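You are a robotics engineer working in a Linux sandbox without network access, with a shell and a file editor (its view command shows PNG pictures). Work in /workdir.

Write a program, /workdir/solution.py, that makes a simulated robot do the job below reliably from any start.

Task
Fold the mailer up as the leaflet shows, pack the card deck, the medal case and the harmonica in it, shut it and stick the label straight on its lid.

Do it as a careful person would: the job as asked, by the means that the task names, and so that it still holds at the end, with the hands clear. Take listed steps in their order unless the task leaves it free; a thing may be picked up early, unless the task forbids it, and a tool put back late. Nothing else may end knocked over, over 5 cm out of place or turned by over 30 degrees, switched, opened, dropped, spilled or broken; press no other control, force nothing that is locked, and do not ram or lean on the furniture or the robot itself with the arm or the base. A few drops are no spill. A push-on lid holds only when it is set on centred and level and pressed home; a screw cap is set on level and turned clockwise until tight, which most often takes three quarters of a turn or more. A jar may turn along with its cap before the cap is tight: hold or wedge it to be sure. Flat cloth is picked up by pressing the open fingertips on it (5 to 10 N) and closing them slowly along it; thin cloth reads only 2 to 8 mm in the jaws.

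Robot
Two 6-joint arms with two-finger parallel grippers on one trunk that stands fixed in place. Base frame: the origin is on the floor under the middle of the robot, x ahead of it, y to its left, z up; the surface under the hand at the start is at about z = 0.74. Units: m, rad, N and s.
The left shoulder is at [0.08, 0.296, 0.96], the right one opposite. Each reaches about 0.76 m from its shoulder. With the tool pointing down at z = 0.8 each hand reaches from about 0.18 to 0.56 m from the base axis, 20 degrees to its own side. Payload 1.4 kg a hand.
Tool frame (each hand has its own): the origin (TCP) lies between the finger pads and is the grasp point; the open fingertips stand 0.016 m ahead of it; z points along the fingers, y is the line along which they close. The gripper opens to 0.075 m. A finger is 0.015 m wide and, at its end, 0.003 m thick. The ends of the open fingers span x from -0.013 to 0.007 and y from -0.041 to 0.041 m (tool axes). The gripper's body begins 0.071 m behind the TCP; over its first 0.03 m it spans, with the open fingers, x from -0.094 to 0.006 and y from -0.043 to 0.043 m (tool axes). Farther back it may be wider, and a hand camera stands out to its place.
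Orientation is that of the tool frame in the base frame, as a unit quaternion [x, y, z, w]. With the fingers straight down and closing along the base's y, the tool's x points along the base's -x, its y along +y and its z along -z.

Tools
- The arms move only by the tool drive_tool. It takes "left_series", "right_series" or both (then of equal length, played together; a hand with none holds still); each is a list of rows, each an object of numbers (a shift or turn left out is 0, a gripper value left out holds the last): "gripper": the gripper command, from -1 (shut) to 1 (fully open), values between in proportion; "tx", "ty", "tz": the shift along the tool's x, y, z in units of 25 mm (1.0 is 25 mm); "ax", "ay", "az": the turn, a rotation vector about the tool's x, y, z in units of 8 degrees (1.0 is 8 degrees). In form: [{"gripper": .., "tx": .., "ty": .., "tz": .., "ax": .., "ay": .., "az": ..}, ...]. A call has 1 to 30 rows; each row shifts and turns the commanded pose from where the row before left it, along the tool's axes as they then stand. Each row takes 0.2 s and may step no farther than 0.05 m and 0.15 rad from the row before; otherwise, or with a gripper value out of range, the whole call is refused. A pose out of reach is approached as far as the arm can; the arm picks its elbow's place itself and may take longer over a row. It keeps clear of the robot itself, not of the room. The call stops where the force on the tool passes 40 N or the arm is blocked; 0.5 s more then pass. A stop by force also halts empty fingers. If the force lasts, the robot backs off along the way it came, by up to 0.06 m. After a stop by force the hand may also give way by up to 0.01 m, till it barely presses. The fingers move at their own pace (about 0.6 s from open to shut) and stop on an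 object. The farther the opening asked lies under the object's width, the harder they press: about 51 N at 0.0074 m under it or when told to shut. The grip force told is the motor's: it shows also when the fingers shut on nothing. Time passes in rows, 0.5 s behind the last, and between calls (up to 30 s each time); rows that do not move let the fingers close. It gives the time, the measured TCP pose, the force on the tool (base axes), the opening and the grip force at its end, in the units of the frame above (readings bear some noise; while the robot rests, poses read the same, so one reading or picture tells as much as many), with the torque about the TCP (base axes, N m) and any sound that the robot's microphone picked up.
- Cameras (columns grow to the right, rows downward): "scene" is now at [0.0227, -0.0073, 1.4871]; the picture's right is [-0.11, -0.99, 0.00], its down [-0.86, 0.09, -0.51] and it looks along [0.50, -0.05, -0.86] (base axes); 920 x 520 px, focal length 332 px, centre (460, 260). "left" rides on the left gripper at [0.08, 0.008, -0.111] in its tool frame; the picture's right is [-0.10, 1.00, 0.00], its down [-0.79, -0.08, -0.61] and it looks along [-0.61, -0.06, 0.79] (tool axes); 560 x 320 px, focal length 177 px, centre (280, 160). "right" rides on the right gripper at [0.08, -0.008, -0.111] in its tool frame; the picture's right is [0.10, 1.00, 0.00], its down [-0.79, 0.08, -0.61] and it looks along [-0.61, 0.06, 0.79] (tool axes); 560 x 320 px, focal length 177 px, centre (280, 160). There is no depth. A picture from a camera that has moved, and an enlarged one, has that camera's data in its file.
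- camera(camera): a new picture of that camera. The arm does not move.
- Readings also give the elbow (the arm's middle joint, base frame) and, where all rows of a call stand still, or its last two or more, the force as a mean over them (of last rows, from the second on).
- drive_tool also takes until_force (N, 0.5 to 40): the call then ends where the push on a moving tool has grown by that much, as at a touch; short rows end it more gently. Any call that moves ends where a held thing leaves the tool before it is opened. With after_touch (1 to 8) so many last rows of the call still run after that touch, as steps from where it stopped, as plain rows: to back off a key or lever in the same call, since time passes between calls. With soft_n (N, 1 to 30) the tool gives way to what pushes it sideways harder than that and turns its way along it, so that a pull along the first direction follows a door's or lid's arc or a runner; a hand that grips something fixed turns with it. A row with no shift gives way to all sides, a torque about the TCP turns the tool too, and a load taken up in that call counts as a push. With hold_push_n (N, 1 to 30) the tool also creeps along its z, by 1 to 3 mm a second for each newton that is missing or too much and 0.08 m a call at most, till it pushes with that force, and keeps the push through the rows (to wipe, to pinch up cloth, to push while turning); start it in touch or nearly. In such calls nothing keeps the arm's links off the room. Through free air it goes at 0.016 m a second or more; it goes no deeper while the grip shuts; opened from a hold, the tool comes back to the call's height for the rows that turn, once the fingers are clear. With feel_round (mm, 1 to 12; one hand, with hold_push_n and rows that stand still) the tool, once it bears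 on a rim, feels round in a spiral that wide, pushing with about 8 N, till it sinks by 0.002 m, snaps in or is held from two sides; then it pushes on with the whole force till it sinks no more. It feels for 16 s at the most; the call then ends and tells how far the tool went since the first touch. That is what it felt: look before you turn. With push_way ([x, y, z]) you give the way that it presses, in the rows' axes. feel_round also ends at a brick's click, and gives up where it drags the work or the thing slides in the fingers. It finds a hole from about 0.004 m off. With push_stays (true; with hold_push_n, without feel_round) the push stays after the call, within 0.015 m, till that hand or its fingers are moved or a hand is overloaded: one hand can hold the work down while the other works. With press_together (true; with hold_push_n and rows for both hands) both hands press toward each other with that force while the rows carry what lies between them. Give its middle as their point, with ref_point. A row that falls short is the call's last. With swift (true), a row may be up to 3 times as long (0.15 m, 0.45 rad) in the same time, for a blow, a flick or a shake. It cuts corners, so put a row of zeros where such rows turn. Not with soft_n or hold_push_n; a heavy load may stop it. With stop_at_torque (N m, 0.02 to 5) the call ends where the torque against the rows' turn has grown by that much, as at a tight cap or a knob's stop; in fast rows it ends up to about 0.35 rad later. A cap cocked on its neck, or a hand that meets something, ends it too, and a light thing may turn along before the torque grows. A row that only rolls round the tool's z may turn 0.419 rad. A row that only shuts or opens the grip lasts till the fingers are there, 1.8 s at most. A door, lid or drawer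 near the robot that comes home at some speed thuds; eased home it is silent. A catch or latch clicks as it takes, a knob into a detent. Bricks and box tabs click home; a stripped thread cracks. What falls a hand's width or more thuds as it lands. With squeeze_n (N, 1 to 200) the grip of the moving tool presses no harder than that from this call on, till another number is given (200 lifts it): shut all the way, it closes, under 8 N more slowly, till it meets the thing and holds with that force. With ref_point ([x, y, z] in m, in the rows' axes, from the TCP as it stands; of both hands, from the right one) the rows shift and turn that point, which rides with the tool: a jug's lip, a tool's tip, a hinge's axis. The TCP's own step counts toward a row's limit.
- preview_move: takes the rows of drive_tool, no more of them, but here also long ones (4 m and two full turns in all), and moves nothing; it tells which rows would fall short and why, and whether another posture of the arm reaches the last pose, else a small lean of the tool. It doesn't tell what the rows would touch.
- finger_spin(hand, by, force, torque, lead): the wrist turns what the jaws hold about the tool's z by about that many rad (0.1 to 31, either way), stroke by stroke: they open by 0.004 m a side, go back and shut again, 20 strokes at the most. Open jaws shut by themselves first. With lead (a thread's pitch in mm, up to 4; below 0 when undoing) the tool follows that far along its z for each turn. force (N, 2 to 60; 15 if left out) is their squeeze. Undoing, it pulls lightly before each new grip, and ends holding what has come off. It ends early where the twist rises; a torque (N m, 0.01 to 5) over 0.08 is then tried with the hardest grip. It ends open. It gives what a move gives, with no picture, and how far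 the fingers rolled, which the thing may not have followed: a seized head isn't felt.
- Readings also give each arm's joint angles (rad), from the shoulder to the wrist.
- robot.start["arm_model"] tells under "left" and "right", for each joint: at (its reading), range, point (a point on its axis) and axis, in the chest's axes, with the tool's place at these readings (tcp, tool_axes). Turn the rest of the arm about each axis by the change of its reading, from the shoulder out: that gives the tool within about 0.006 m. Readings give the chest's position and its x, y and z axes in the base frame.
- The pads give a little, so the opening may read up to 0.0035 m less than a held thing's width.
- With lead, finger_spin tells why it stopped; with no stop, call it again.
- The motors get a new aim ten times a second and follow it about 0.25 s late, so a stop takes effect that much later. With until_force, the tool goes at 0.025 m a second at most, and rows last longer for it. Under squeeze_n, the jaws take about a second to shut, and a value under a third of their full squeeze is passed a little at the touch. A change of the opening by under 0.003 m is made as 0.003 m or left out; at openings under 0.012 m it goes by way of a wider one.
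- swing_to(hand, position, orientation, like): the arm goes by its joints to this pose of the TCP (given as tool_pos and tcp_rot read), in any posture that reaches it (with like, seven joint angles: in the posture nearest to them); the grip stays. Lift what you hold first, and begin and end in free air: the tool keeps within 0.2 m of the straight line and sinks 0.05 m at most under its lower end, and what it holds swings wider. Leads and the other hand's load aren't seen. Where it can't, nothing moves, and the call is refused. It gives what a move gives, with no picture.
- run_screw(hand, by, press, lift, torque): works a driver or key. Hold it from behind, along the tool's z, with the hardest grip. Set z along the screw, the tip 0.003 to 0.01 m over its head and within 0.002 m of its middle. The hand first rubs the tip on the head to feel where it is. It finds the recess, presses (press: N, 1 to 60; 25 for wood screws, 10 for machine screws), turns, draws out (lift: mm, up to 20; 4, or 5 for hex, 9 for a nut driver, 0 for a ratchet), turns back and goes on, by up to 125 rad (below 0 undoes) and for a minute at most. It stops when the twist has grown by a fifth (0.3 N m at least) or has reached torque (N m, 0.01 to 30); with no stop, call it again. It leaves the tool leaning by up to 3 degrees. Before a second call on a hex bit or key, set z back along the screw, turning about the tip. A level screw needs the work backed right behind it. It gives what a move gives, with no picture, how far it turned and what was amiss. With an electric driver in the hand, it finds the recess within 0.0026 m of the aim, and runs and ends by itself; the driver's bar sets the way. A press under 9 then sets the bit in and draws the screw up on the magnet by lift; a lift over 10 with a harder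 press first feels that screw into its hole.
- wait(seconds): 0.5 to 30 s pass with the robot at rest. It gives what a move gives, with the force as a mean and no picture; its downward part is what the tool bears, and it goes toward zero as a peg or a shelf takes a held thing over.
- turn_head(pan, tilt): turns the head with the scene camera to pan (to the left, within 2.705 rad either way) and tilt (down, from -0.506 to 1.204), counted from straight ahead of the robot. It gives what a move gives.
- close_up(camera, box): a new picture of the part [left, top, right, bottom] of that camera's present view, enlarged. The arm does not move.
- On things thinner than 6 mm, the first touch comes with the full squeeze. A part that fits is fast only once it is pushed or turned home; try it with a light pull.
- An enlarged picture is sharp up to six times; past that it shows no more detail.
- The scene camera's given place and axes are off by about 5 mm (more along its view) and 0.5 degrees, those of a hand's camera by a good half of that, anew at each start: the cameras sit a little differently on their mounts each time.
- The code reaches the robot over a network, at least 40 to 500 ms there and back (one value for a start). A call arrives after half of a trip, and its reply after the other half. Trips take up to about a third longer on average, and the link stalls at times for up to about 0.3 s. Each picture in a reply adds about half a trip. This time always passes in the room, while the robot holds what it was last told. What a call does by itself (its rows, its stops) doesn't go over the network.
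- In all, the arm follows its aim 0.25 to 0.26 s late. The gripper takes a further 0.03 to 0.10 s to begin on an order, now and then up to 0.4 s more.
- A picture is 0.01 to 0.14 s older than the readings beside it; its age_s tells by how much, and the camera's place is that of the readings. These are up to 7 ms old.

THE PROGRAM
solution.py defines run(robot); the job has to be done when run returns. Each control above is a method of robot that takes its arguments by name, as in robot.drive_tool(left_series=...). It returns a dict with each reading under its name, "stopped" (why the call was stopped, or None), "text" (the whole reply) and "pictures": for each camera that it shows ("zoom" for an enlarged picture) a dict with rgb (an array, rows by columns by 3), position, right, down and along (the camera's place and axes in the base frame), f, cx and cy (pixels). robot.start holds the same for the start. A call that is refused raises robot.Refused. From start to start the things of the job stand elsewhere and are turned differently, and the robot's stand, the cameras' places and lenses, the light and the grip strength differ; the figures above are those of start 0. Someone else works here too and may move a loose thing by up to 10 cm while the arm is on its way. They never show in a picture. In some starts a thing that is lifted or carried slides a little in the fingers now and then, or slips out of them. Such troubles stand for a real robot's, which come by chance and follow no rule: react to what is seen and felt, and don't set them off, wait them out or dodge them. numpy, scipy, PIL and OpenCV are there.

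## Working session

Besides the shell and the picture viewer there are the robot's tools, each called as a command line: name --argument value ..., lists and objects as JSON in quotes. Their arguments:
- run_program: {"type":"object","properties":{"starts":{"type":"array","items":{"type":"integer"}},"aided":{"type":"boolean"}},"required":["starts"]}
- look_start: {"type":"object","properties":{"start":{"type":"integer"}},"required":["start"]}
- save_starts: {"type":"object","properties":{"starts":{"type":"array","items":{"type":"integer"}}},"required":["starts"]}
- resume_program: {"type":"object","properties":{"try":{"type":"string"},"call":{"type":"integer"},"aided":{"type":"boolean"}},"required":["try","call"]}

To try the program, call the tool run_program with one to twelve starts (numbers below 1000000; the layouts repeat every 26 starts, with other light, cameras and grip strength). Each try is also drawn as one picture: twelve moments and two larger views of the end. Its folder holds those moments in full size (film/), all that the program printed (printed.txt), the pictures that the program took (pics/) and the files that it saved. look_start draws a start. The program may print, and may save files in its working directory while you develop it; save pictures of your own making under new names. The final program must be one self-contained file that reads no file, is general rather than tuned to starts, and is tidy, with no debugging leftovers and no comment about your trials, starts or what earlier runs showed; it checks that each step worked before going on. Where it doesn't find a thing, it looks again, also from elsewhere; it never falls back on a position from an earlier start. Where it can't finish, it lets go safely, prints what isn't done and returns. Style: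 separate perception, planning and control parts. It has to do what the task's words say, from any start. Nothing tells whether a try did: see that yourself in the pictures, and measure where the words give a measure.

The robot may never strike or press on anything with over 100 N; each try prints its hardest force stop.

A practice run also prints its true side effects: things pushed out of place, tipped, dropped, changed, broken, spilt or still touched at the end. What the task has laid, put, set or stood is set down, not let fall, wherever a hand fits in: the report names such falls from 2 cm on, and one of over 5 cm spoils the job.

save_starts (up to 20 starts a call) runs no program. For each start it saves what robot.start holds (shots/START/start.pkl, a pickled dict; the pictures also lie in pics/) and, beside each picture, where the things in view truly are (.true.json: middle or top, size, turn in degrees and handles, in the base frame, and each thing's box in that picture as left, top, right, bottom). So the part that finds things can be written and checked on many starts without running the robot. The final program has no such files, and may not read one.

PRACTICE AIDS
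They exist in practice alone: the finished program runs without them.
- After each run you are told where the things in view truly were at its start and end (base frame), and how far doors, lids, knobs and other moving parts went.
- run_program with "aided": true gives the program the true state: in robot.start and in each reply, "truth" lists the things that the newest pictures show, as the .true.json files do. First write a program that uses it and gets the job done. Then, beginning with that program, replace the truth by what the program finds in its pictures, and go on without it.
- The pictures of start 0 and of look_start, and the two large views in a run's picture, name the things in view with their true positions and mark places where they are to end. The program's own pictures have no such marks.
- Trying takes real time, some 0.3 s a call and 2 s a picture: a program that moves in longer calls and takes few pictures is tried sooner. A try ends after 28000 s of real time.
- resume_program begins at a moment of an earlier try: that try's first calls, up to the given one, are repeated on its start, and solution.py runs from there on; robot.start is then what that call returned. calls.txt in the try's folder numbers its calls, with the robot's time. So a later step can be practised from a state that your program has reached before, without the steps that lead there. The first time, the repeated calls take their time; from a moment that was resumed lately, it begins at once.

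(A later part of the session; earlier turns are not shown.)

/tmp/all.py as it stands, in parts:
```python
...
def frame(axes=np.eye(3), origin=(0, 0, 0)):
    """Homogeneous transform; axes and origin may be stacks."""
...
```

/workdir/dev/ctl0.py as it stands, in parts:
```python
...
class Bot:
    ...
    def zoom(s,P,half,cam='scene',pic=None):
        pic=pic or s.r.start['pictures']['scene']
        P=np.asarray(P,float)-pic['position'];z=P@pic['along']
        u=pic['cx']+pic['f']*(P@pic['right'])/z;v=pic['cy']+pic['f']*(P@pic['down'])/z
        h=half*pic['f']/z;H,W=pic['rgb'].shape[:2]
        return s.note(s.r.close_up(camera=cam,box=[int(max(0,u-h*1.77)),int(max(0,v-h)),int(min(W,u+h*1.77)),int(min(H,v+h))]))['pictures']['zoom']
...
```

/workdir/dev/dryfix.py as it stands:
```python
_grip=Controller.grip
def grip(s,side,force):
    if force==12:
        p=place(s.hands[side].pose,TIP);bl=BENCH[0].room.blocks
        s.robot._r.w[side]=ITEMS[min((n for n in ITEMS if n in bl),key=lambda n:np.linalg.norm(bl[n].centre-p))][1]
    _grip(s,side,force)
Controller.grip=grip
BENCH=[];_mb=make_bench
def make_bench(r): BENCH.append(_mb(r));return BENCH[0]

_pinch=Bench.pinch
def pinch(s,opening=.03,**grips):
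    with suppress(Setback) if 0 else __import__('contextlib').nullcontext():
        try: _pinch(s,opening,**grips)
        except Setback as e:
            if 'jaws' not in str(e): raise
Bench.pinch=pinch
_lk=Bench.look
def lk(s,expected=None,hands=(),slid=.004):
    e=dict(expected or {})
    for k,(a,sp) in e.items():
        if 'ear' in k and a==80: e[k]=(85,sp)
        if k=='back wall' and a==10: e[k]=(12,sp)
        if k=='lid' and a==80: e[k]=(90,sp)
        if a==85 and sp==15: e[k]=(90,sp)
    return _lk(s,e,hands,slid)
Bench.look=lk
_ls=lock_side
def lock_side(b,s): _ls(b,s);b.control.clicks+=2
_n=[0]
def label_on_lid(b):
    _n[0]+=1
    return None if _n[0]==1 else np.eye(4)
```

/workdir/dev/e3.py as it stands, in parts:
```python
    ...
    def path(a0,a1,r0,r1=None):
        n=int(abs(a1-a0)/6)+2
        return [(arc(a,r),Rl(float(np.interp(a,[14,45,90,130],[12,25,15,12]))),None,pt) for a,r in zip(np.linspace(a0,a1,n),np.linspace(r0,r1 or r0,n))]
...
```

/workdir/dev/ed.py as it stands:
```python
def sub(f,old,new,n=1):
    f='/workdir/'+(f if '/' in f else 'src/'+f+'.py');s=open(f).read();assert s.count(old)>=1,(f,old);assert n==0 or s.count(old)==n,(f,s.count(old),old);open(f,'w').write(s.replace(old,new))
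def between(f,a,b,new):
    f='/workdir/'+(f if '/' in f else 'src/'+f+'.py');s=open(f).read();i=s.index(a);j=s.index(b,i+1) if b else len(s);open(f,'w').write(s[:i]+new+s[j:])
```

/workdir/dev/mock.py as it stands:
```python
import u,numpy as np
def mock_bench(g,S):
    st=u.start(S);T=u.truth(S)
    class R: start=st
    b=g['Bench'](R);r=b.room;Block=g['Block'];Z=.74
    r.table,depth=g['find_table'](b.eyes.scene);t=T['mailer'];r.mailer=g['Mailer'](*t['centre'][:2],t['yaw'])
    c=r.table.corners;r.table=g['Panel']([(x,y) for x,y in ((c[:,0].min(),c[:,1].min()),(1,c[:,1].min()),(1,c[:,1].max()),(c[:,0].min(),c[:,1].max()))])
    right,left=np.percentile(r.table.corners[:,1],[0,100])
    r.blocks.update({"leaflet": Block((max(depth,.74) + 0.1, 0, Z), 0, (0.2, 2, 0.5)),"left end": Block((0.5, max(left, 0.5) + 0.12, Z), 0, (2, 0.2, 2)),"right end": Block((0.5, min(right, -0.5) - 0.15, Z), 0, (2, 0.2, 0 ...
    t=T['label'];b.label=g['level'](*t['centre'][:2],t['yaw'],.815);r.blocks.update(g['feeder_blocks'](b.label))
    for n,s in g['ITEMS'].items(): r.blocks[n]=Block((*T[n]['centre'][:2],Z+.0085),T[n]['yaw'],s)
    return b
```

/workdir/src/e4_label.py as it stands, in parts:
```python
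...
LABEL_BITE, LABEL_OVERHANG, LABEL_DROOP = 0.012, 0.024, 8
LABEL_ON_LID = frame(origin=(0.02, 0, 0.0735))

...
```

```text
truly, at the end (base frame, m): mailer middle [0.42, -0.001, 0.741], turned -77.0 degrees; medal case middle [0.419, 0.001, 0.768], turned -168.0 degrees; harmonica middle [0.42, -0.01, 0.785], turned -108.0 degrees; label middle [0.422, -0.023, 0.814], turned -77.0 degrees; mailer left wall top middle [0.398, 0.092, 0.814], turned to 94.3 degrees (shut 90.0, open 0.0); mailer left front ear middle [0.366, 0.084, 0.777], turned to 89.5 degrees (shut 90.0, open 0.0); label feeder middle [0.49, -0.464, 0.777], turned -80.0 degrees; mailer right front ear middle [0.41, -0.101, 0.777], turned to 89.5 degrees (shut 90.0, open 0.0); mailer left outer wall middle [0.397, 0.095, 0.778], turned to 89.7 degrees (shut 90.0, open 0.0); mailer right wall top middle [0.442, -0.093, 0.815], turned to 88.9 degrees (shut 90.0, open 0.0); mailer left inner wall middle [0.399, 0.088, 0.778], turned to 85.2 degrees (shut 90.0, open 0.0); mailer left lid wing middle [0.401, 0.085, 0.785], turned to 89.2 degrees (shut 90.0, open 0.0); mailer right outer wall middle [0.443, -0.097, 0.778], turned to 89.6 degrees (shut 90.0, open 0.0); mailer right inner wall middle [0.441, -0.09, 0.779], turned to 90.6 degrees (shut 90.0, open 0.0); mailer right lid wing middle [0.442, -0.085, 0.785], turned to 89.2 degrees (shut 90.0, open 0.0); mailer front wall middle [0.362, -0.015, 0.778], turned to 89.3 degrees (shut 90.0, open 0.0)
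truly, parts that move: mailer right back ear turns from 90 (shut) to 0 (open) degrees: -0 at the start, -12.2 to 136.6 on the way, 89.5 at the end; mailer left front ear turns from 90 (shut) to 0 (open) degrees: -0 at the start, -0.5 to 147.2 on the way, 89.5 at the end; mailer right lid wing turns from 90 (shut) to 0 (open) degrees: 0 at the start, 0 to 96.2 on the way, 89.2 at the end; mailer back wall turns from 90 (shut) to 0 (open) degrees: -0 at the start, -0 to 141.9 on the way, 91 at the end; mailer lid turns from 90 (shut) to 0 (open) degrees: -0 at the start, -25.4 to 91.3 on the way, 91.3 at the end; mailer left wall top turns from 90 (shut) to 0 (open) degrees: 0 at the start, 0 to 99.2 on the way, 94.3 at the end; mailer left inner wall turns from 90 (shut) to 0 (open) degrees: 0 at the start, -1.6 to 105.1 on the way, 85.2 at the end; mailer left outer wall turns from 90 (shut) to 0 (open) degrees: -0 at the start, -0 to 90.3 on the way, 89.7 at the end
Setback in the step 'shut the lid': a move was stopped: stopped in row 6 (right hand): the held thing left the tool; the commanded pose is now the measured one.
The mailer is folded, packed, shut and labelled.

start 112: the program ran to its end; ended at 1297 s after 490 calls; force stops 0; side effects: none; picture: runs/098_start112/film.png
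truly, at the start (base frame, m): mailer middle [0.441, 0.104, 0.741], turned 129.0 degrees; card deck middle [0.432, 0.477, 0.748], turned -61.0 degrees; mailer inside top [0.438, 0.101, 0.743], turned 129.0 degrees; medal case middle [0.425, 0.328, 0.748], turned 180.0 degrees; harmonica middle [0.363, -0.325, 0.748], turned 55.0 degrees; label middle [0.567, -0.25, 0.815], turned -86.0 degrees; mailer right outer wall middle [0.356, 0.209, 0.741], turned to -0.0 degrees (shut 90.0, open 0.0); mailer right wall top middle [0.331, 0.24, 0.741], turned to 0.0 degrees (shut 90.0, open 0.0); mailer right back ear middle [0.291, 0.139, 0.741], turned to 0.0 degrees (shut 90.0, open 0.0); mailer right inner wall middle [0.306, 0.27, 0.741], turned to 0.0 degrees (shut 90.0, open 0.0); mailer right front ear middle [0.438, 0.257, 0.741], turned to -0.0 degrees (shut 90.0, open 0.0); mailer back wall middle [0.367, 0.044, 0.741], turned to -0.0 degrees (shut 90.0, open 0.0); mailer right lid wing middle [0.222, 0.074, 0.741], turned to 0.0 degrees (shut 90.0, open 0.0); mailer front wall middle [0.515, 0.164, 0.741], turned to 0.0 degrees (shut 90.0, open 0.0); mailer lid middle [0.294, -0.015, 0.741], turned to -0.0 degrees (shut 90.0, open 0.0); mailer left back ear middle [0.444, -0.05, 0.741], turned to 0.0 degrees (shut 90.0, open 0.0)
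truly, at the end (base frame, m): mailer middle [0.432, 0.002, 0.741], turned -88.0 degrees; medal case middle [0.433, 0.006, 0.768], turned -178.0 degrees; harmonica middle [0.438, -0.001, 0.785], turned 76.0 degrees; label middle [0.426, -0.024, 0.814], turned -87.0 degrees; mailer right front ear middle [0.403, -0.094, 0.777], turned to 89.5 degrees (shut 90.0, open 0.0); mailer left wall top middle [0.428, 0.097, 0.814], turned to 94.7 degrees (shut 90.0, open 0.0); mailer right wall top middle [0.435, -0.093, 0.814], turned to 93.6 degrees (shut 90.0, open 0.0); mailer left front ear middle [0.395, 0.096, 0.777], turned to 89.5 degrees (shut 90.0, open 0.0); mailer left outer wall middle [0.428, 0.1, 0.778], turned to 89.7 degrees (shut 90.0, open 0.0); mailer right outer wall middle [0.436, -0.097, 0.778], turned to 89.6 degrees (shut 90.0, open 0.0); mailer right inner wall middle [0.435, -0.089, 0.778], turned to 85.8 degrees (shut 90.0, open 0.0); mailer left inner wall middle [0.428, 0.093, 0.778], turned to 84.8 degrees (shut 90.0, open 0.0); mailer right lid wing middle [0.437, -0.085, 0.785], turned to 89.2 degrees (shut 90.0, open 0.0); mailer left lid wing middle [0.43, 0.089, 0.785], turned to 89.2 degrees (shut 90.0, open 0.0); mailer front wall middle [0.372, 0.0, 0.778], turned to 89.3 degrees (shut 90.0, open 0.0); mailer tuck flap middle [0.375, 0.0, 0.777], turned to 88.4 degrees (shut 90.0, open 0.0)
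truly, parts that move: mailer right outer wall turns from 90 (shut) to 0 (open) degrees: -0 at the start, -0.2 to 90.3 on the way, 89.6 at the end; mailer right wall top turns from 90 (shut) to 0 (open) degrees: 0 at the start, -1.2 to 94.9 on the way, 93.6 at the end; mailer right back ear turns from 90 (shut) to 0 (open) degrees: 0 at the start, -11.8 to 137.6 on the way, 89.5 at the end; mailer right inner wall turns from 90 (shut) to 0 (open) degrees: 0 at the start, -1.2 to 120.1 on the way, 85.8 at the end; mailer right front ear turns from 90 (shut) to 0 (open) degrees: -0 at the start, -8.9 to 142.5 on the way, 89.5 at the end; mailer back wall turns from 90 (shut) to 0 (open) degrees: -0 at the start, -0 to 141.7 on the way, 91 at the end; mailer right lid wing turns from 90 (shut) to 0 (open) degrees: 0 at the start, -0.3 to 98.2 on the way, 89.2 at the end; mailer front wall turns from 90 (shut) to 0 (open) degrees: 0 at the start, 0 to 139.4 on the way, 89.3 at the end
The mailer is folded, packed, shut and labelled.

start 114: the program ran to its end; ended at 1532 s after 575 calls; force stops 0; side effects: none; picture: runs/098_start114/film.png
truly, at the start (base frame, m): mailer middle [0.313, 0.141, 0.741], turned -116.0 degrees; card deck middle [0.241, 0.377, 0.748], turned -27.0 degrees; mailer inside top [0.316, 0.139, 0.743], turned -116.0 degrees; medal case middle [0.514, 0.393, 0.748], turned -79.0 degrees; harmonica middle [0.342, -0.233, 0.748], turned 99.0 degrees; label middle [0.448, -0.198, 0.815], turned -107.0 degrees; mailer right wall top middle [0.236, -0.017, 0.741], turned to 0.0 degrees (shut 90.0, open 0.0); mailer right outer wall middle [0.254, 0.019, 0.741], turned to -0.0 degrees (shut 90.0, open 0.0); mailer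 right inner wall middle [0.219, -0.052, 0.741], turned to 0.0 degrees (shut 90.0, open 0.0); mailer right back ear middle [0.344, -0.01, 0.741], turned to 0.0 degrees (shut 90.0, open 0.0); mailer right front ear middle [0.175, 0.073, 0.741], turned to -0.0 degrees (shut 90.0, open 0.0); mailer left front ear middle [0.281, 0.291, 0.741], turned to -0.0 degrees (shut 90.0, open 0.0); mailer right lid wing middle [0.433, -0.045, 0.741], turned to 0.0 degrees (shut 90.0, open 0.0); mailer back wall middle [0.399, 0.099, 0.741], turned to -0.0 degrees (shut 90.0, open 0.0); mailer left outer wall middle [0.372, 0.262, 0.741], turned to -0.0 degrees (shut 90.0, open 0.0); mailer front wall middle [0.227, 0.182, 0.741], turned to -0.0 degrees (shut 90.0, open 0.0)
truly, at the end (base frame, m): mailer middle [0.447, 0.095, 0.741], turned -67.0 degrees; mailer inside top [0.45, 0.097, 0.743], turned -67.0 degrees; medal case middle [0.446, 0.097, 0.768], turned -157.0 degrees; harmonica middle [0.451, 0.09, 0.785], turned 83.0 degrees; label middle [0.452, 0.075, 0.814], turned -67.0 degrees; mailer left wall top middle [0.409, 0.183, 0.814], turned to 94.2 degrees (shut 90.0, open 0.0); mailer left front ear middle [0.379, 0.17, 0.777], turned to 89.5 degrees (shut 90.0, open 0.0); mailer left outer wall middle [0.408, 0.186, 0.778], turned to 89.6 degrees (shut 90.0, open 0.0); mailer left lid wing middle [0.414, 0.176, 0.785], turned to 89.2 degrees (shut 90.0, open 0.0); mailer left inner wall middle [0.411, 0.179, 0.778], turned to 85.3 degrees (shut 90.0, open 0.0); label feeder middle [0.485, -0.209, 0.777], turned -107.0 degrees; mailer lid middle [0.447, 0.095, 0.812], turned to 91.5 degrees (shut 90.0, open 0.0); mailer front wall middle [0.392, 0.072, 0.778], turned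 to 89.4 degrees (shut 90.0, open 0.0); mailer tuck flap middle [0.395, 0.073, 0.777], turned to 88.1 degrees (shut 90.0, open 0.0); mailer back wall middle [0.5, 0.118, 0.778], turned to 90.8 degrees (shut 90.0, open 0.0); mailer right front ear middle [0.454, -0.005, 0.777], turned to 89.5 degrees (shut 90.0, open 0.0)
truly, parts that move: mailer right wall top turns from 90 (shut) to 0 (open) degrees: 0 at the start, -0.2 to 94.9 on the way, 94.2 at the end; mailer right outer wall turns from 90 (shut) to 0 (open) degrees: -0 at the start, -0 to 90.3 on the way, 89.6 at the end; mailer right inner wall turns from 90 (shut) to 0 (open) degrees: 0 at the start, -1.6 to 110.3 on the way, 85.2 at the end; mailer right back ear turns from 90 (shut) to 0 (open) degrees: 0 at the start, -16.6 to 139.8 on the way, 89.5 at the end; mailer right front ear turns from 90 (shut) to 0 (open) degrees: -0 at the start, -11.6 to 144.2 on the way, 89.5 at the end; mailer left front ear turns from 90 (shut) to 0 (open) degrees: -0 at the start, -11.6 to 147.3 on the way, 89.5 at the end; mailer right lid wing turns from 90 (shut) to 0 (open) degrees: 0 at the start, -0.3 to 101 on the way, 89.2 at the end; mailer back wall turns from 90 (shut) to 0 (open) degrees: -0 at the start, -0 to 143.6 on the way, 90.8 at the end
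Setback in the step 'fold the long walls': a move was stopped: stopped in row 14 (right hand): the arm was blocked (hand on something outside); the commanded pose is now the measured one.
Setback in the step 'fold the long walls': a move was stopped: stopped in row 14 (right hand): the arm was blocked (hand on something outside); the commanded pose is now the measured one.
The mailer is folded, packed, shut and labelled.

start 120: the program ran to its end; ended at 1563 s after 586 calls; force stops 0; side effects: none; picture: runs/098_start120/film.png
truly, at the start (base frame, m): mailer middle [0.419, -0.098, 0.741], turned 19.0 degrees; card deck middle [0.498, 0.299, 0.748], turned 123.0 degrees; mailer inside top [0.418, -0.094, 0.743], turned 19.0 degrees; medal case middle [0.372, 0.259, 0.748], turned -137.0 degrees; harmonica middle [0.256, -0.374, 0.748], turned -60.0 degrees; label middle [0.348, -0.394, 0.815], turned -72.0 degrees; mailer left front ear middle [0.334, -0.226, 0.741], turned to -0.0 degrees (shut 90.0, open 0.0); mailer left lid wing middle [0.25, 0.045, 0.741], turned to 0.0 degrees (shut 90.0, open 0.0); mailer left outer wall middle [0.291, -0.141, 0.741], turned to -0.0 degrees (shut 90.0, open 0.0); mailer lid middle [0.358, 0.082, 0.741], turned to -0.0 degrees (shut 90.0, open 0.0); mailer left wall top middle [0.253, -0.154, 0.741], turned to 0.0 degrees (shut 90.0, open 0.0); mailer left back ear middle [0.274, -0.048, 0.741], turned to 0.0 degrees (shut 90.0, open 0.0); mailer front wall middle [0.449, -0.188, 0.741], turned to 0.0 degrees (shut 90.0, open 0.0); mailer left inner wall middle [0.216, -0.167, 0.741], turned to 0.0 degrees (shut 90.0, open 0.0); mailer back wall middle [0.388, -0.007, 0.741], turned to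 -0.0 degrees (shut 90.0, open 0.0); mailer tuck flap middle [0.329, 0.167, 0.741], turned to -0.0 degrees (shut 90.0, open 0.0)
truly, at the end (base frame, m): mailer middle [0.423, -0.001, 0.741], turned -80.0 degrees; medal case middle [0.428, 0.003, 0.768], turned -172.0 degrees; harmonica middle [0.428, 0.0, 0.785], turned -83.0 degrees; label middle [0.42, -0.025, 0.814], turned -80.0 degrees; label feeder middle [0.384, -0.382, 0.777], turned -72.0 degrees; mailer left wall top middle [0.407, 0.093, 0.814], turned to 94.0 degrees (shut 90.0, open 0.0); mailer left front ear middle [0.374, 0.087, 0.777], turned to 89.5 degrees (shut 90.0, open 0.0); mailer right front ear middle [0.407, -0.1, 0.777], turned to 89.5 degrees (shut 90.0, open 0.0); mailer right wall top middle [0.44, -0.095, 0.814], turned to 93.4 degrees (shut 90.0, open 0.0); mailer left outer wall middle [0.406, 0.096, 0.778], turned to 89.6 degrees (shut 90.0, open 0.0); mailer left inner wall middle [0.407, 0.089, 0.778], turned to 85.5 degrees (shut 90.0, open 0.0); mailer left lid wing middle [0.409, 0.085, 0.785], turned to 89.2 degrees (shut 90.0, open 0.0); mailer right outer wall middle [0.44, -0.098, 0.778], turned to 89.6 degrees (shut 90.0, open 0.0); mailer right inner wall middle [0.439, -0.091, 0.778], turned to 86.0 degrees (shut 90.0, open 0.0); mailer right lid wing middle [0.44, -0.087, 0.785], turned to 89.2 degrees (shut 90.0, open 0.0); mailer front wall middle [0.365, -0.011, 0.778], turned to 89.3 degrees (shut 90.0, open 0.0)
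truly, parts that move: mailer left front ear turns from 90 (shut) to 0 (open) degrees: -0 at the start, -5.7 to 147.4 on the way, 89.5 at the end; mailer left lid wing turns from 90 (shut) to 0 (open) degrees: 0 at the start, 0 to 99 on the way, 89.2 at the end; mailer left outer wall turns from 90 (shut) to 0 (open) degrees: -0 at the start, -0 to 90.1 on the way, 89.6 at the end; mailer lid turns from 90 (shut) to 0 (open) degrees: -0 at the start, -26.2 to 91.3 on the way, 91.3 at the end; mailer left wall top turns from 90 (shut) to 0 (open) degrees: 0 at the start, 0 to 99.3 on the way, 94 at the end; mailer left back ear turns from 90 (shut) to 0 (open) degrees: 0 at the start, -11.1 to 139.3 on the way, 89.5 at the end; mailer front wall turns from 90 (shut) to 0 (open) degrees: 0 at the start, 0 to 137.7 on the way, 89.3 at the end; mailer left inner wall turns from 90 (shut) to 0 (open) degrees: 0 at the start, 0 to 106.5 on the way, 85.5 at the end
Setback in the step 'fold the right side': a move was stopped: stopped in row 2 (right hand): the held thing left the tool; the commanded pose is now the measured one.
The mailer is folded, packed, shut and labelled.

start 121: the program ran to its end; ended at 1278 s after 478 calls; force stops 0; side effects: none; picture: runs/098_start121/film.png
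truly, at the start (base frame, m): mailer middle [0.462, -0.081, 0.741], turned 29.0 degrees; card deck middle [0.527, 0.36, 0.748], turned -14.0 degrees; mailer inside top [0.46, -0.077, 0.743], turned 29.0 degrees; medal case middle [0.399, 0.328, 0.748], turned 162.0 degrees; harmonica middle [0.444, -0.489, 0.748], turned -6.0 degrees; label middle [0.485, -0.355, 0.815], turned -61.0 degrees; mailer left outer wall middle [0.344, -0.146, 0.741], turned to -0.0 degrees (shut 90.0, open 0.0); mailer left wall top middle [0.309, -0.165, 0.741], turned to 0.0 degrees (shut 90.0, open 0.0); mailer left front ear middle [0.401, -0.222, 0.741], turned to -0.0 degrees (shut 90.0, open 0.0); mailer left inner wall middle [0.274, -0.184, 0.741], turned to 0.0 degrees (shut 90.0, open 0.0); mailer lid middle [0.37, 0.085, 0.741], turned to -0.0 degrees (shut 90.0, open 0.0); mailer tuck flap middle [0.326, 0.164, 0.741], turned to -0.0 degrees (shut 90.0, open 0.0); mailer left back ear middle [0.31, -0.057, 0.741], turned to 0.0 degrees (shut 90.0, open 0.0); mailer left lid wing middle [0.27, 0.03, 0.741], turned to 0.0 degrees (shut 90.0, open 0.0); mailer front wall middle [0.508, -0.164, 0.741], turned to 0.0 degrees (shut 90.0, open 0.0); mailer back wall middle [0.415, 0.003, 0.741], turned to -0.0 degrees (shut 90.0, open 0.0)
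truly, at the end (base frame, m): mailer middle [0.448, 0.006, 0.741], turned -76.0 degrees; medal case middle [0.452, 0.01, 0.768], turned -168.0 degrees; harmonica middle [0.452, 0.002, 0.785], turned 84.0 degrees; label middle [0.456, -0.012, 0.814], turned -76.0 degrees; mailer left wall top middle [0.426, 0.099, 0.814], turned to 94.5 degrees (shut 90.0, open 0.0); label feeder middle [0.519, -0.337, 0.777], turned -61.0 degrees; mailer left front ear middle [0.394, 0.091, 0.777], turned to 89.5 degrees (shut 90.0, open 0.0); mailer left outer wall middle [0.425, 0.102, 0.778], turned to 89.7 degrees (shut 90.0, open 0.0); mailer left inner wall middle [0.426, 0.095, 0.778], turned to 85.6 degrees (shut 90.0, open 0.0); mailer left lid wing middle [0.429, 0.092, 0.785], turned to 88.5 degrees (shut 90.0, open 0.0); mailer right front ear middle [0.439, -0.094, 0.777], turned to 89.5 degrees (shut 90.0, open 0.0); mailer right wall top middle [0.471, -0.086, 0.814], turned to 94.2 degrees (shut 90.0, open 0.0); mailer right outer wall middle [0.471, -0.09, 0.778], turned to 89.7 degrees (shut 90.0, open 0.0); mailer right inner wall middle [0.47, -0.083, 0.778], turned to 85.3 degrees (shut 90.0, open 0.0); mailer right lid wing middle [0.47, -0.078, 0.785], turned to 89.2 degrees (shut 90.0, open 0.0); mailer front wall middle [0.39, -0.008, 0.778], turned to 89.4 degrees (shut 90.0, open 0.0)
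truly, parts that move: mailer left outer wall turns from 90 (shut) to 0 (open) degrees: -0 at the start, -0 to 90.3 on the way, 89.7 at the end; mailer left wall top turns from 90 (shut) to 0 (open) degrees: 0 at the start, 0 to 99.4 on the way, 94.5 at the end; mailer left front ear turns from 90 (shut) to 0 (open) degrees: -0 at the start, -7.6 to 145.1 on the way, 89.5 at the end; mailer left inner wall turns from 90 (shut) to 0 (open) degrees: 0 at the start, -1.6 to 104.6 on the way, 85.6 at the end; mailer lid turns from 90 (shut) to 0 (open) degrees: -0 at the start, -23.7 to 91.4 on the way, 91.4 at the end; mailer tuck flap turns from 90 (shut) to 0 (open) degrees: -0 at the start, -0 to 121.4 on the way, 88.3 at the end; mailer left back ear turns from 90 (shut) to 0 (open) degrees: 0 at the start, -15.4 to 140.7 on the way, 89.5 at the end; mailer left lid wing turns from 90 (shut) to 0 (open) degrees: 0 at the start, 0 to 98.4 on the way, 88.5 at the end
The mailer is folded, packed, shut and labelled.

start 123: the program ran to its end; ended at 1353 s after 510 calls; force stops 0; side effects: none; picture: runs/098_start123/film.png
truly, at the start (base frame, m): mailer middle [0.403, 0.078, 0.741], turned -134.0 degrees; card deck middle [0.311, 0.276, 0.748], turned -95.0 degrees; mailer inside top [0.406, 0.076, 0.743], turned -134.0 degrees; medal case middle [0.384, 0.448, 0.748], turned -8.0 degrees; harmonica middle [0.25, -0.296, 0.748], turned 162.0 degrees; label middle [0.571, -0.339, 0.815], turned -52.0 degrees; mailer right wall top middle [0.282, -0.048, 0.741], turned to 0.0 degrees (shut 90.0, open 0.0); mailer right inner wall middle [0.255, -0.076, 0.741], turned to 0.0 degrees (shut 90.0, open 0.0); mailer front wall middle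 [0.334, 0.144, 0.741], turned to 0.0 degrees (shut 90.0, open 0.0); mailer right outer wall middle [0.309, -0.019, 0.741], turned to -0.0 degrees (shut 90.0, open 0.0); mailer right front ear middle [0.251, 0.056, 0.741], turned to -0.0 degrees (shut 90.0, open 0.0); mailer right back ear middle [0.387, -0.074, 0.741], turned to 0.0 degrees (shut 90.0, open 0.0); mailer left front ear middle [0.419, 0.231, 0.741], turned to -0.0 degrees (shut 90.0, open 0.0); mailer left outer wall middle [0.497, 0.176, 0.741], turned to -0.0 degrees (shut 90.0, open 0.0); mailer right lid wing middle [0.46, -0.135, 0.741], turned to 0.0 degrees (shut 90.0, open 0.0); mailer back wall middle [0.472, 0.012, 0.741], turned to -0.0 degrees (shut 90.0, open 0.0)
truly, at the end (base frame, m): mailer middle [0.449, 0.004, 0.741], turned -77.0 degrees; medal case middle [0.453, 0.006, 0.768], turned 13.0 degrees; harmonica middle [0.451, 0.01, 0.785], turned 117.0 degrees; label middle [0.454, -0.018, 0.814], turned -76.0 degrees; mailer left wall top middle [0.427, 0.097, 0.814], turned to 94.3 degrees (shut 90.0, open 0.0); mailer left front ear middle [0.395, 0.089, 0.777], turned to 89.5 degrees (shut 90.0, open 0.0); mailer left outer wall middle [0.426, 0.1, 0.778], turned to 89.7 degrees (shut 90.0, open 0.0); mailer right front ear middle [0.439, -0.096, 0.777], turned to 89.5 degrees (shut 90.0, open 0.0); mailer left inner wall middle [0.428, 0.093, 0.778], turned to 85.1 degrees (shut 90.0, open 0.0); mailer left lid wing middle [0.43, 0.089, 0.785], turned to 89.2 degrees (shut 90.0, open 0.0); mailer right wall top middle [0.471, -0.088, 0.814], turned to 94.2 degrees (shut 90.0, open 0.0); mailer right outer wall middle [0.472, -0.092, 0.778], turned to 89.7 degrees (shut 90.0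, open 0.0); mailer right inner wall middle [0.47, -0.085, 0.778], turned to 85.2 degrees (shut 90.0, open 0.0); mailer right lid wing middle [0.471, -0.081, 0.785], turned to 89.2 degrees (shut 90.0, open 0.0); mailer front wall middle [0.391, -0.01, 0.778], turned to 89.4 degrees (shut 90.0, open 0.0); mailer tuck flap middle [0.394, -0.009, 0.777], turned to 88.3 degrees (shut 90.0, open 0.0)
truly, parts that move: mailer right wall top turns from 90 (shut) to 0 (open) degrees: 0 at the start, -0.1 to 94.8 on the way, 94.2 at the end; mailer right inner wall turns from 90 (shut) to 0 (open) degrees: 0 at the start, 0 to 111.1 on the way, 85.2 at the end; mailer front wall turns from 90 (shut) to 0 (open) degrees: 0 at the start, 0 to 137.7 on the way, 89.4 at the end; mailer right outer wall turns from 90 (shut) to 0 (open) degrees: -0 at the start, -0.1 to 90.3 on the way, 89.7 at the end; mailer right front ear turns from 90 (shut) to 0 (open) degrees: -0 at the start, -5.7 to 143.9 on the way, 89.5 at the end; mailer right back ear turns from 90 (shut) to 0 (open) degrees: 0 at the start, -13.2 to 138.7 on the way, 89.5 at the end; mailer left front ear turns from 90 (shut) to 0 (open) degrees: -0 at the start, -5.7 to 146.4 on the way, 89.5 at the end; mailer left outer wall turns from 90 (shut) to 0 (open) degrees: -0 at the start, -0 to 90.3 on the way, 89.7 at the end
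The mailer is folded, packed, shut and labelled.

start 129: the program ran to its end; ended at 1337 s after 494 calls; force stops 0; side effects: none; picture: runs/098_start129/film.png
truly, at the start (base frame, m): mailer middle [0.486, 0.089, 0.741], turned -56.0 degrees; card deck middle [0.566, 0.434, 0.748], turned -10.0 degrees; mailer inside top [0.489, 0.091, 0.743], turned -56.0 degrees; medal case middle [0.403, 0.4, 0.748], turned 145.0 degrees; harmonica middle [0.426, -0.45, 0.748], turned 166.0 degrees; label middle [0.394, -0.275, 0.815], turned -92.0 degrees; mailer front wall middle [0.407, 0.035, 0.741], turned to 0.0 degrees (shut 90.0, open 0.0); mailer right front ear middle [0.476, -0.064, 0.741], turned to -0.0 degrees (shut 90.0, open 0.0); mailer left front ear middle [0.34, 0.136, 0.741], turned to -0.0 degrees (shut 90.0, open 0.0); label feeder middle [0.432, -0.276, 0.777], turned -92.0 degrees; mailer left outer wall middle [0.41, 0.201, 0.741], turned to -0.0 degrees (shut 90.0, open 0.0); mailer left wall top middle [0.388, 0.234, 0.741], turned to 0.0 degrees (shut 90.0, open 0.0); mailer left inner wall middle [0.365, 0.266, 0.741], turned to 0.0 degrees (shut 90.0, open 0.0); mailer right outer wall middle [0.562, -0.023, 0.741], turned to -0.0 degrees (shut 90.0, open 0.0); mailer right wall top middle [0.584, -0.056, 0.741], turned to 0.0 degrees (shut 90.0, open 0.0); mailer left back ear middle [0.495, 0.242, 0.741], turned to 0.0 degrees (shut 90.0, open 0.0)
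truly, at the end (base frame, m): mailer middle [0.422, -0.01, 0.741], turned -94.0 degrees; medal case middle [0.419, -0.008, 0.768], turned 176.0 degrees; harmonica middle [0.424, -0.016, 0.785], turned -95.0 degrees; label middle [0.418, -0.034, 0.814], turned -93.0 degrees; label feeder middle [0.432, -0.276, 0.777], turned -92.0 degrees; mailer right wall top middle [0.416, -0.105, 0.814], turned to 93.4 degrees (shut 90.0, open 0.0); mailer right front ear middle [0.383, -0.103, 0.777], turned to 89.5 degrees (shut 90.0, open 0.0); mailer left front ear middle [0.395, 0.087, 0.777], turned to 89.5 degrees (shut 90.0, open 0.0); mailer left wall top middle [0.428, 0.085, 0.814], turned to 94.2 degrees (shut 90.0, open 0.0); mailer right outer wall middle [0.416, -0.108, 0.778], turned to 89.6 degrees (shut 90.0, open 0.0); mailer right inner wall middle [0.416, -0.101, 0.778], turned to 86.0 degrees (shut 90.0, open 0.0); mailer right lid wing middle [0.418, -0.097, 0.785], turned to 89.2 degrees (shut 90.0, open 0.0); mailer left outer wall middle [0.428, 0.088, 0.778], turned to 89.7 degrees (shut 90.0, open 0.0); mailer left inner wall middle [0.428, 0.081, 0.778], turned to 85.3 degrees (shut 90.0, open 0.0); mailer left lid wing middle [0.429, 0.077, 0.785], turned to 89.2 degrees (shut 90.0, open 0.0); mailer front wall middle [0.363, -0.006, 0.778], turned to 89.3 degrees (shut 90.0, open 0.0)
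truly, parts that move: mailer front wall turns from 90 (shut) to 0 (open) degrees: 0 at the start, 0 to 138.6 on the way, 89.3 at the end; mailer right front ear turns from 90 (shut) to 0 (open) degrees: -0 at the start, -7.3 to 142.4 on the way, 89.5 at the end; mailer left front ear turns from 90 (shut) to 0 (open) degrees: -0 at the start, -7.3 to 145.7 on the way, 89.5 at the end; mailer left outer wall turns from 90 (shut) to 0 (open) degrees: -0 at the start, -0 to 90.3 on the way, 89.7 at the end; mailer left wall top turns from 90 (shut) to 0 (open) degrees: 0 at the start, 0 to 99.4 on the way, 94.2 at the end; mailer left inner wall turns from 90 (shut) to 0 (open) degrees: 0 at the start, -1.6 to 109.7 on the way, 85.3 at the end; mailer right outer wall turns from 90 (shut) to 0 (open) degrees: -0 at the start, -0.1 to 90.3 on the way, 89.6 at the end; mailer right wall top turns from 90 (shut) to 0 (open) degrees: 0 at the start, -0.1 to 94.8 on the way, 93.4 at the end
The mailer is folded, packed, shut and labelled.
```

```bash
cd /workdir; cat src/*.py | cmp - solution.py && echo same; cp solution.py old/solution_098.py; ls runs | tail -13; ls runs/098_start125 runs/098_start125/film
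```

```text
same
097_start99
098_start104
098_start105
098_start106
098_start108
098_start111
098_start112
098_start114
098_start120
098_start121
098_start123
098_start125
098_start129
runs/098_start125:
calls.txt
film
film.png
pics
printed.txt
solution.py

runs/098_start125/film:
00_0s.png
01_34s.png
02_90s.png
03_125s.png
04_195s.png
05_281s.png
06_465s.png
07_646s.png
08_801s.png
09_941s.png
10_1142s.png
11_1234s.png
```

View /workdir/runs/098_start111/film.png

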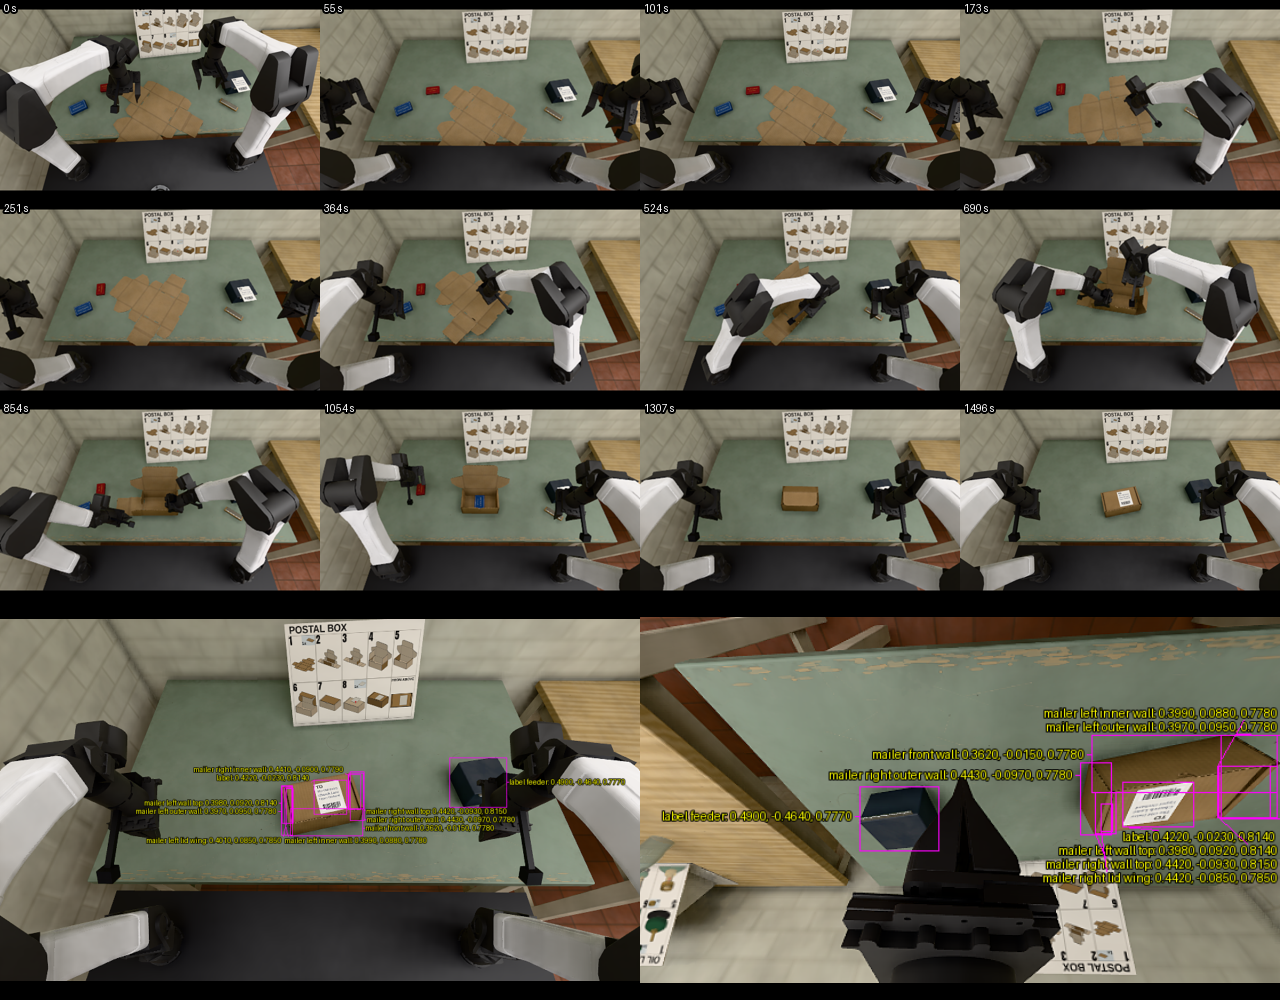

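```bash
cd /workdir; cat > dev/ends.py <<'EOF'
import sys,glob,cv2,numpy as np,os,re
run=sys.argv[1];ims=[]
for r in sorted(glob.glob(f'/workdir/runs/{run}_*')):
    f=sorted(glob.glob(r+'/pics/*zoom.png'),key=lambda x:int(os.path.basename(x).split('_')[0]))
    im=cv2.resize(cv2.imread(f[-1]),(466,264),interpolation=cv2.INTER_AREA);cv2.putText(im,os.path.basename(r),(4,16),0,.5,(0,255,255),1);ims.append(im)
while len(ims)%3: ims.append(ims[0]*0)
cv2.imwrite('/workdir/dev/t.png',np.vstack([np.hstack(ims[i:i+3]) for i in range(0,len(ims),3)]))
EOF
python3 dev/ends.py 098; ls runs/098_start125/pics | wc -l
```

```text
224
```

View /workdir/dev/t.png

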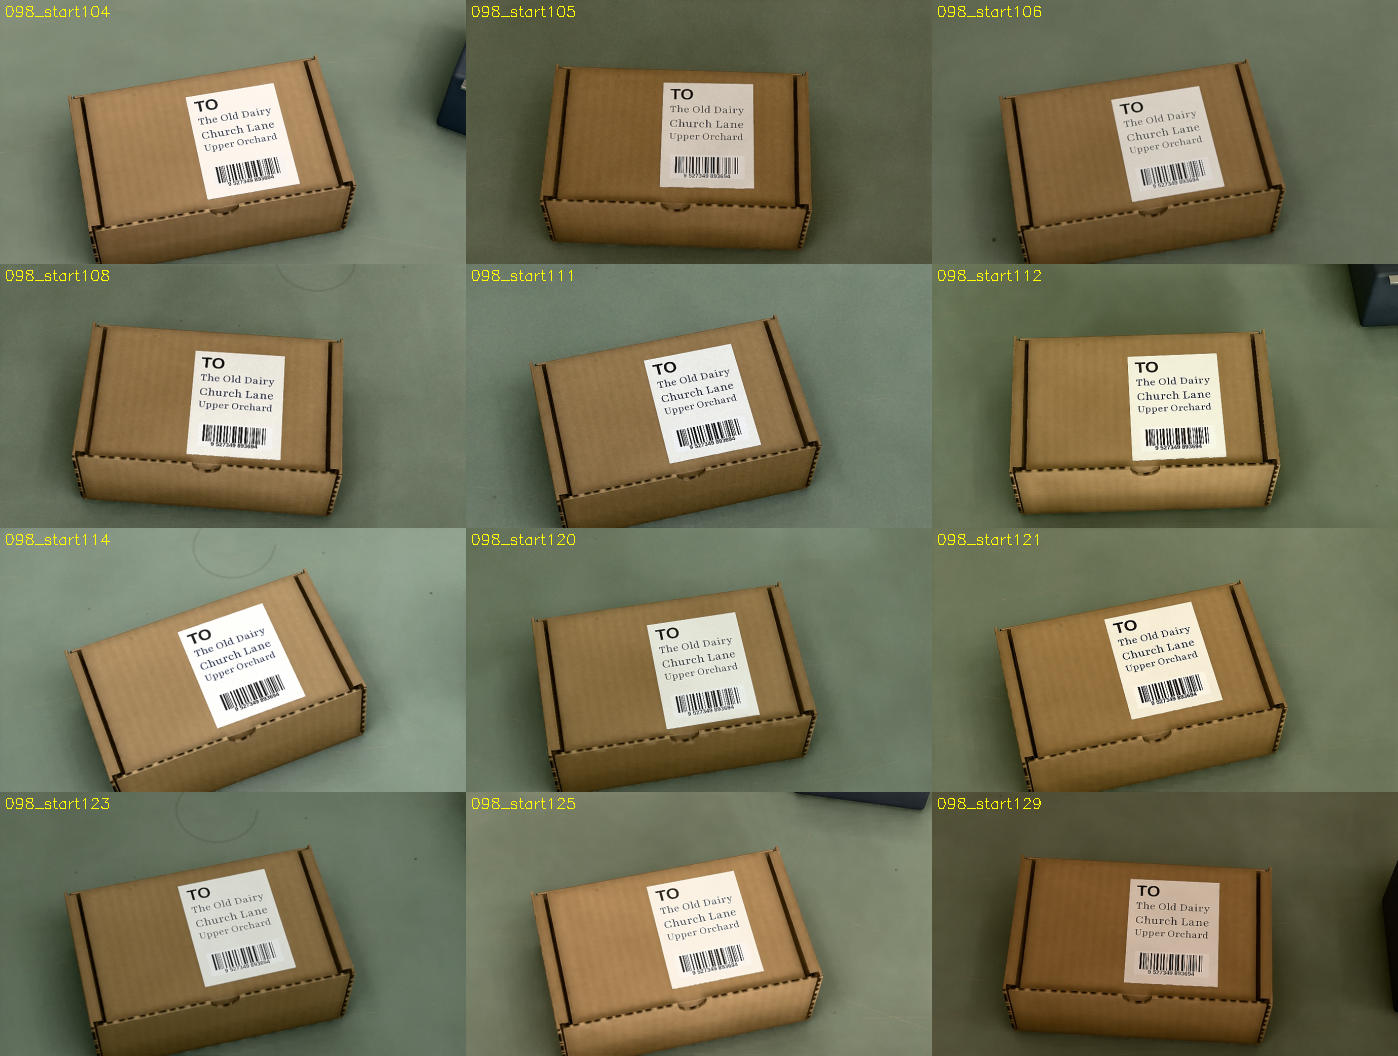

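```bash
cd /workdir; python3 - <<'EOF'
import sys; sys.path.insert(0,'dev')
from ed import *
sub('e4_label','LABEL_ON_LID = frame(origin=(0.02, 0, 0.0735))','LABEL_ON_LID = frame(origin=(0.02, 0.003, 0.0735))')
EOF
cat exp/t2.py; dev/mk dbg+all; timeout 200 python3 dev/dry.py "[0]" "GAVE|FAILED|File|Error|DONE" | tail -3; dev/mk dbg+t2
```

```text
_fwo = fold_wall_over
def fold_wall_over(b, wall, *a): checkpoint(b, '5_' + wall[:4]); _fwo(b, wall, *a)
_rs = roll_side
def roll_side(b, side): checkpoint(b, '%d_roll' % (6 + (side == 'left'))); _rs(b, side)
def run(robot): VERBOSE[0] = 1; go(robot)
DONE 12
0 rows 4855 t28 
```

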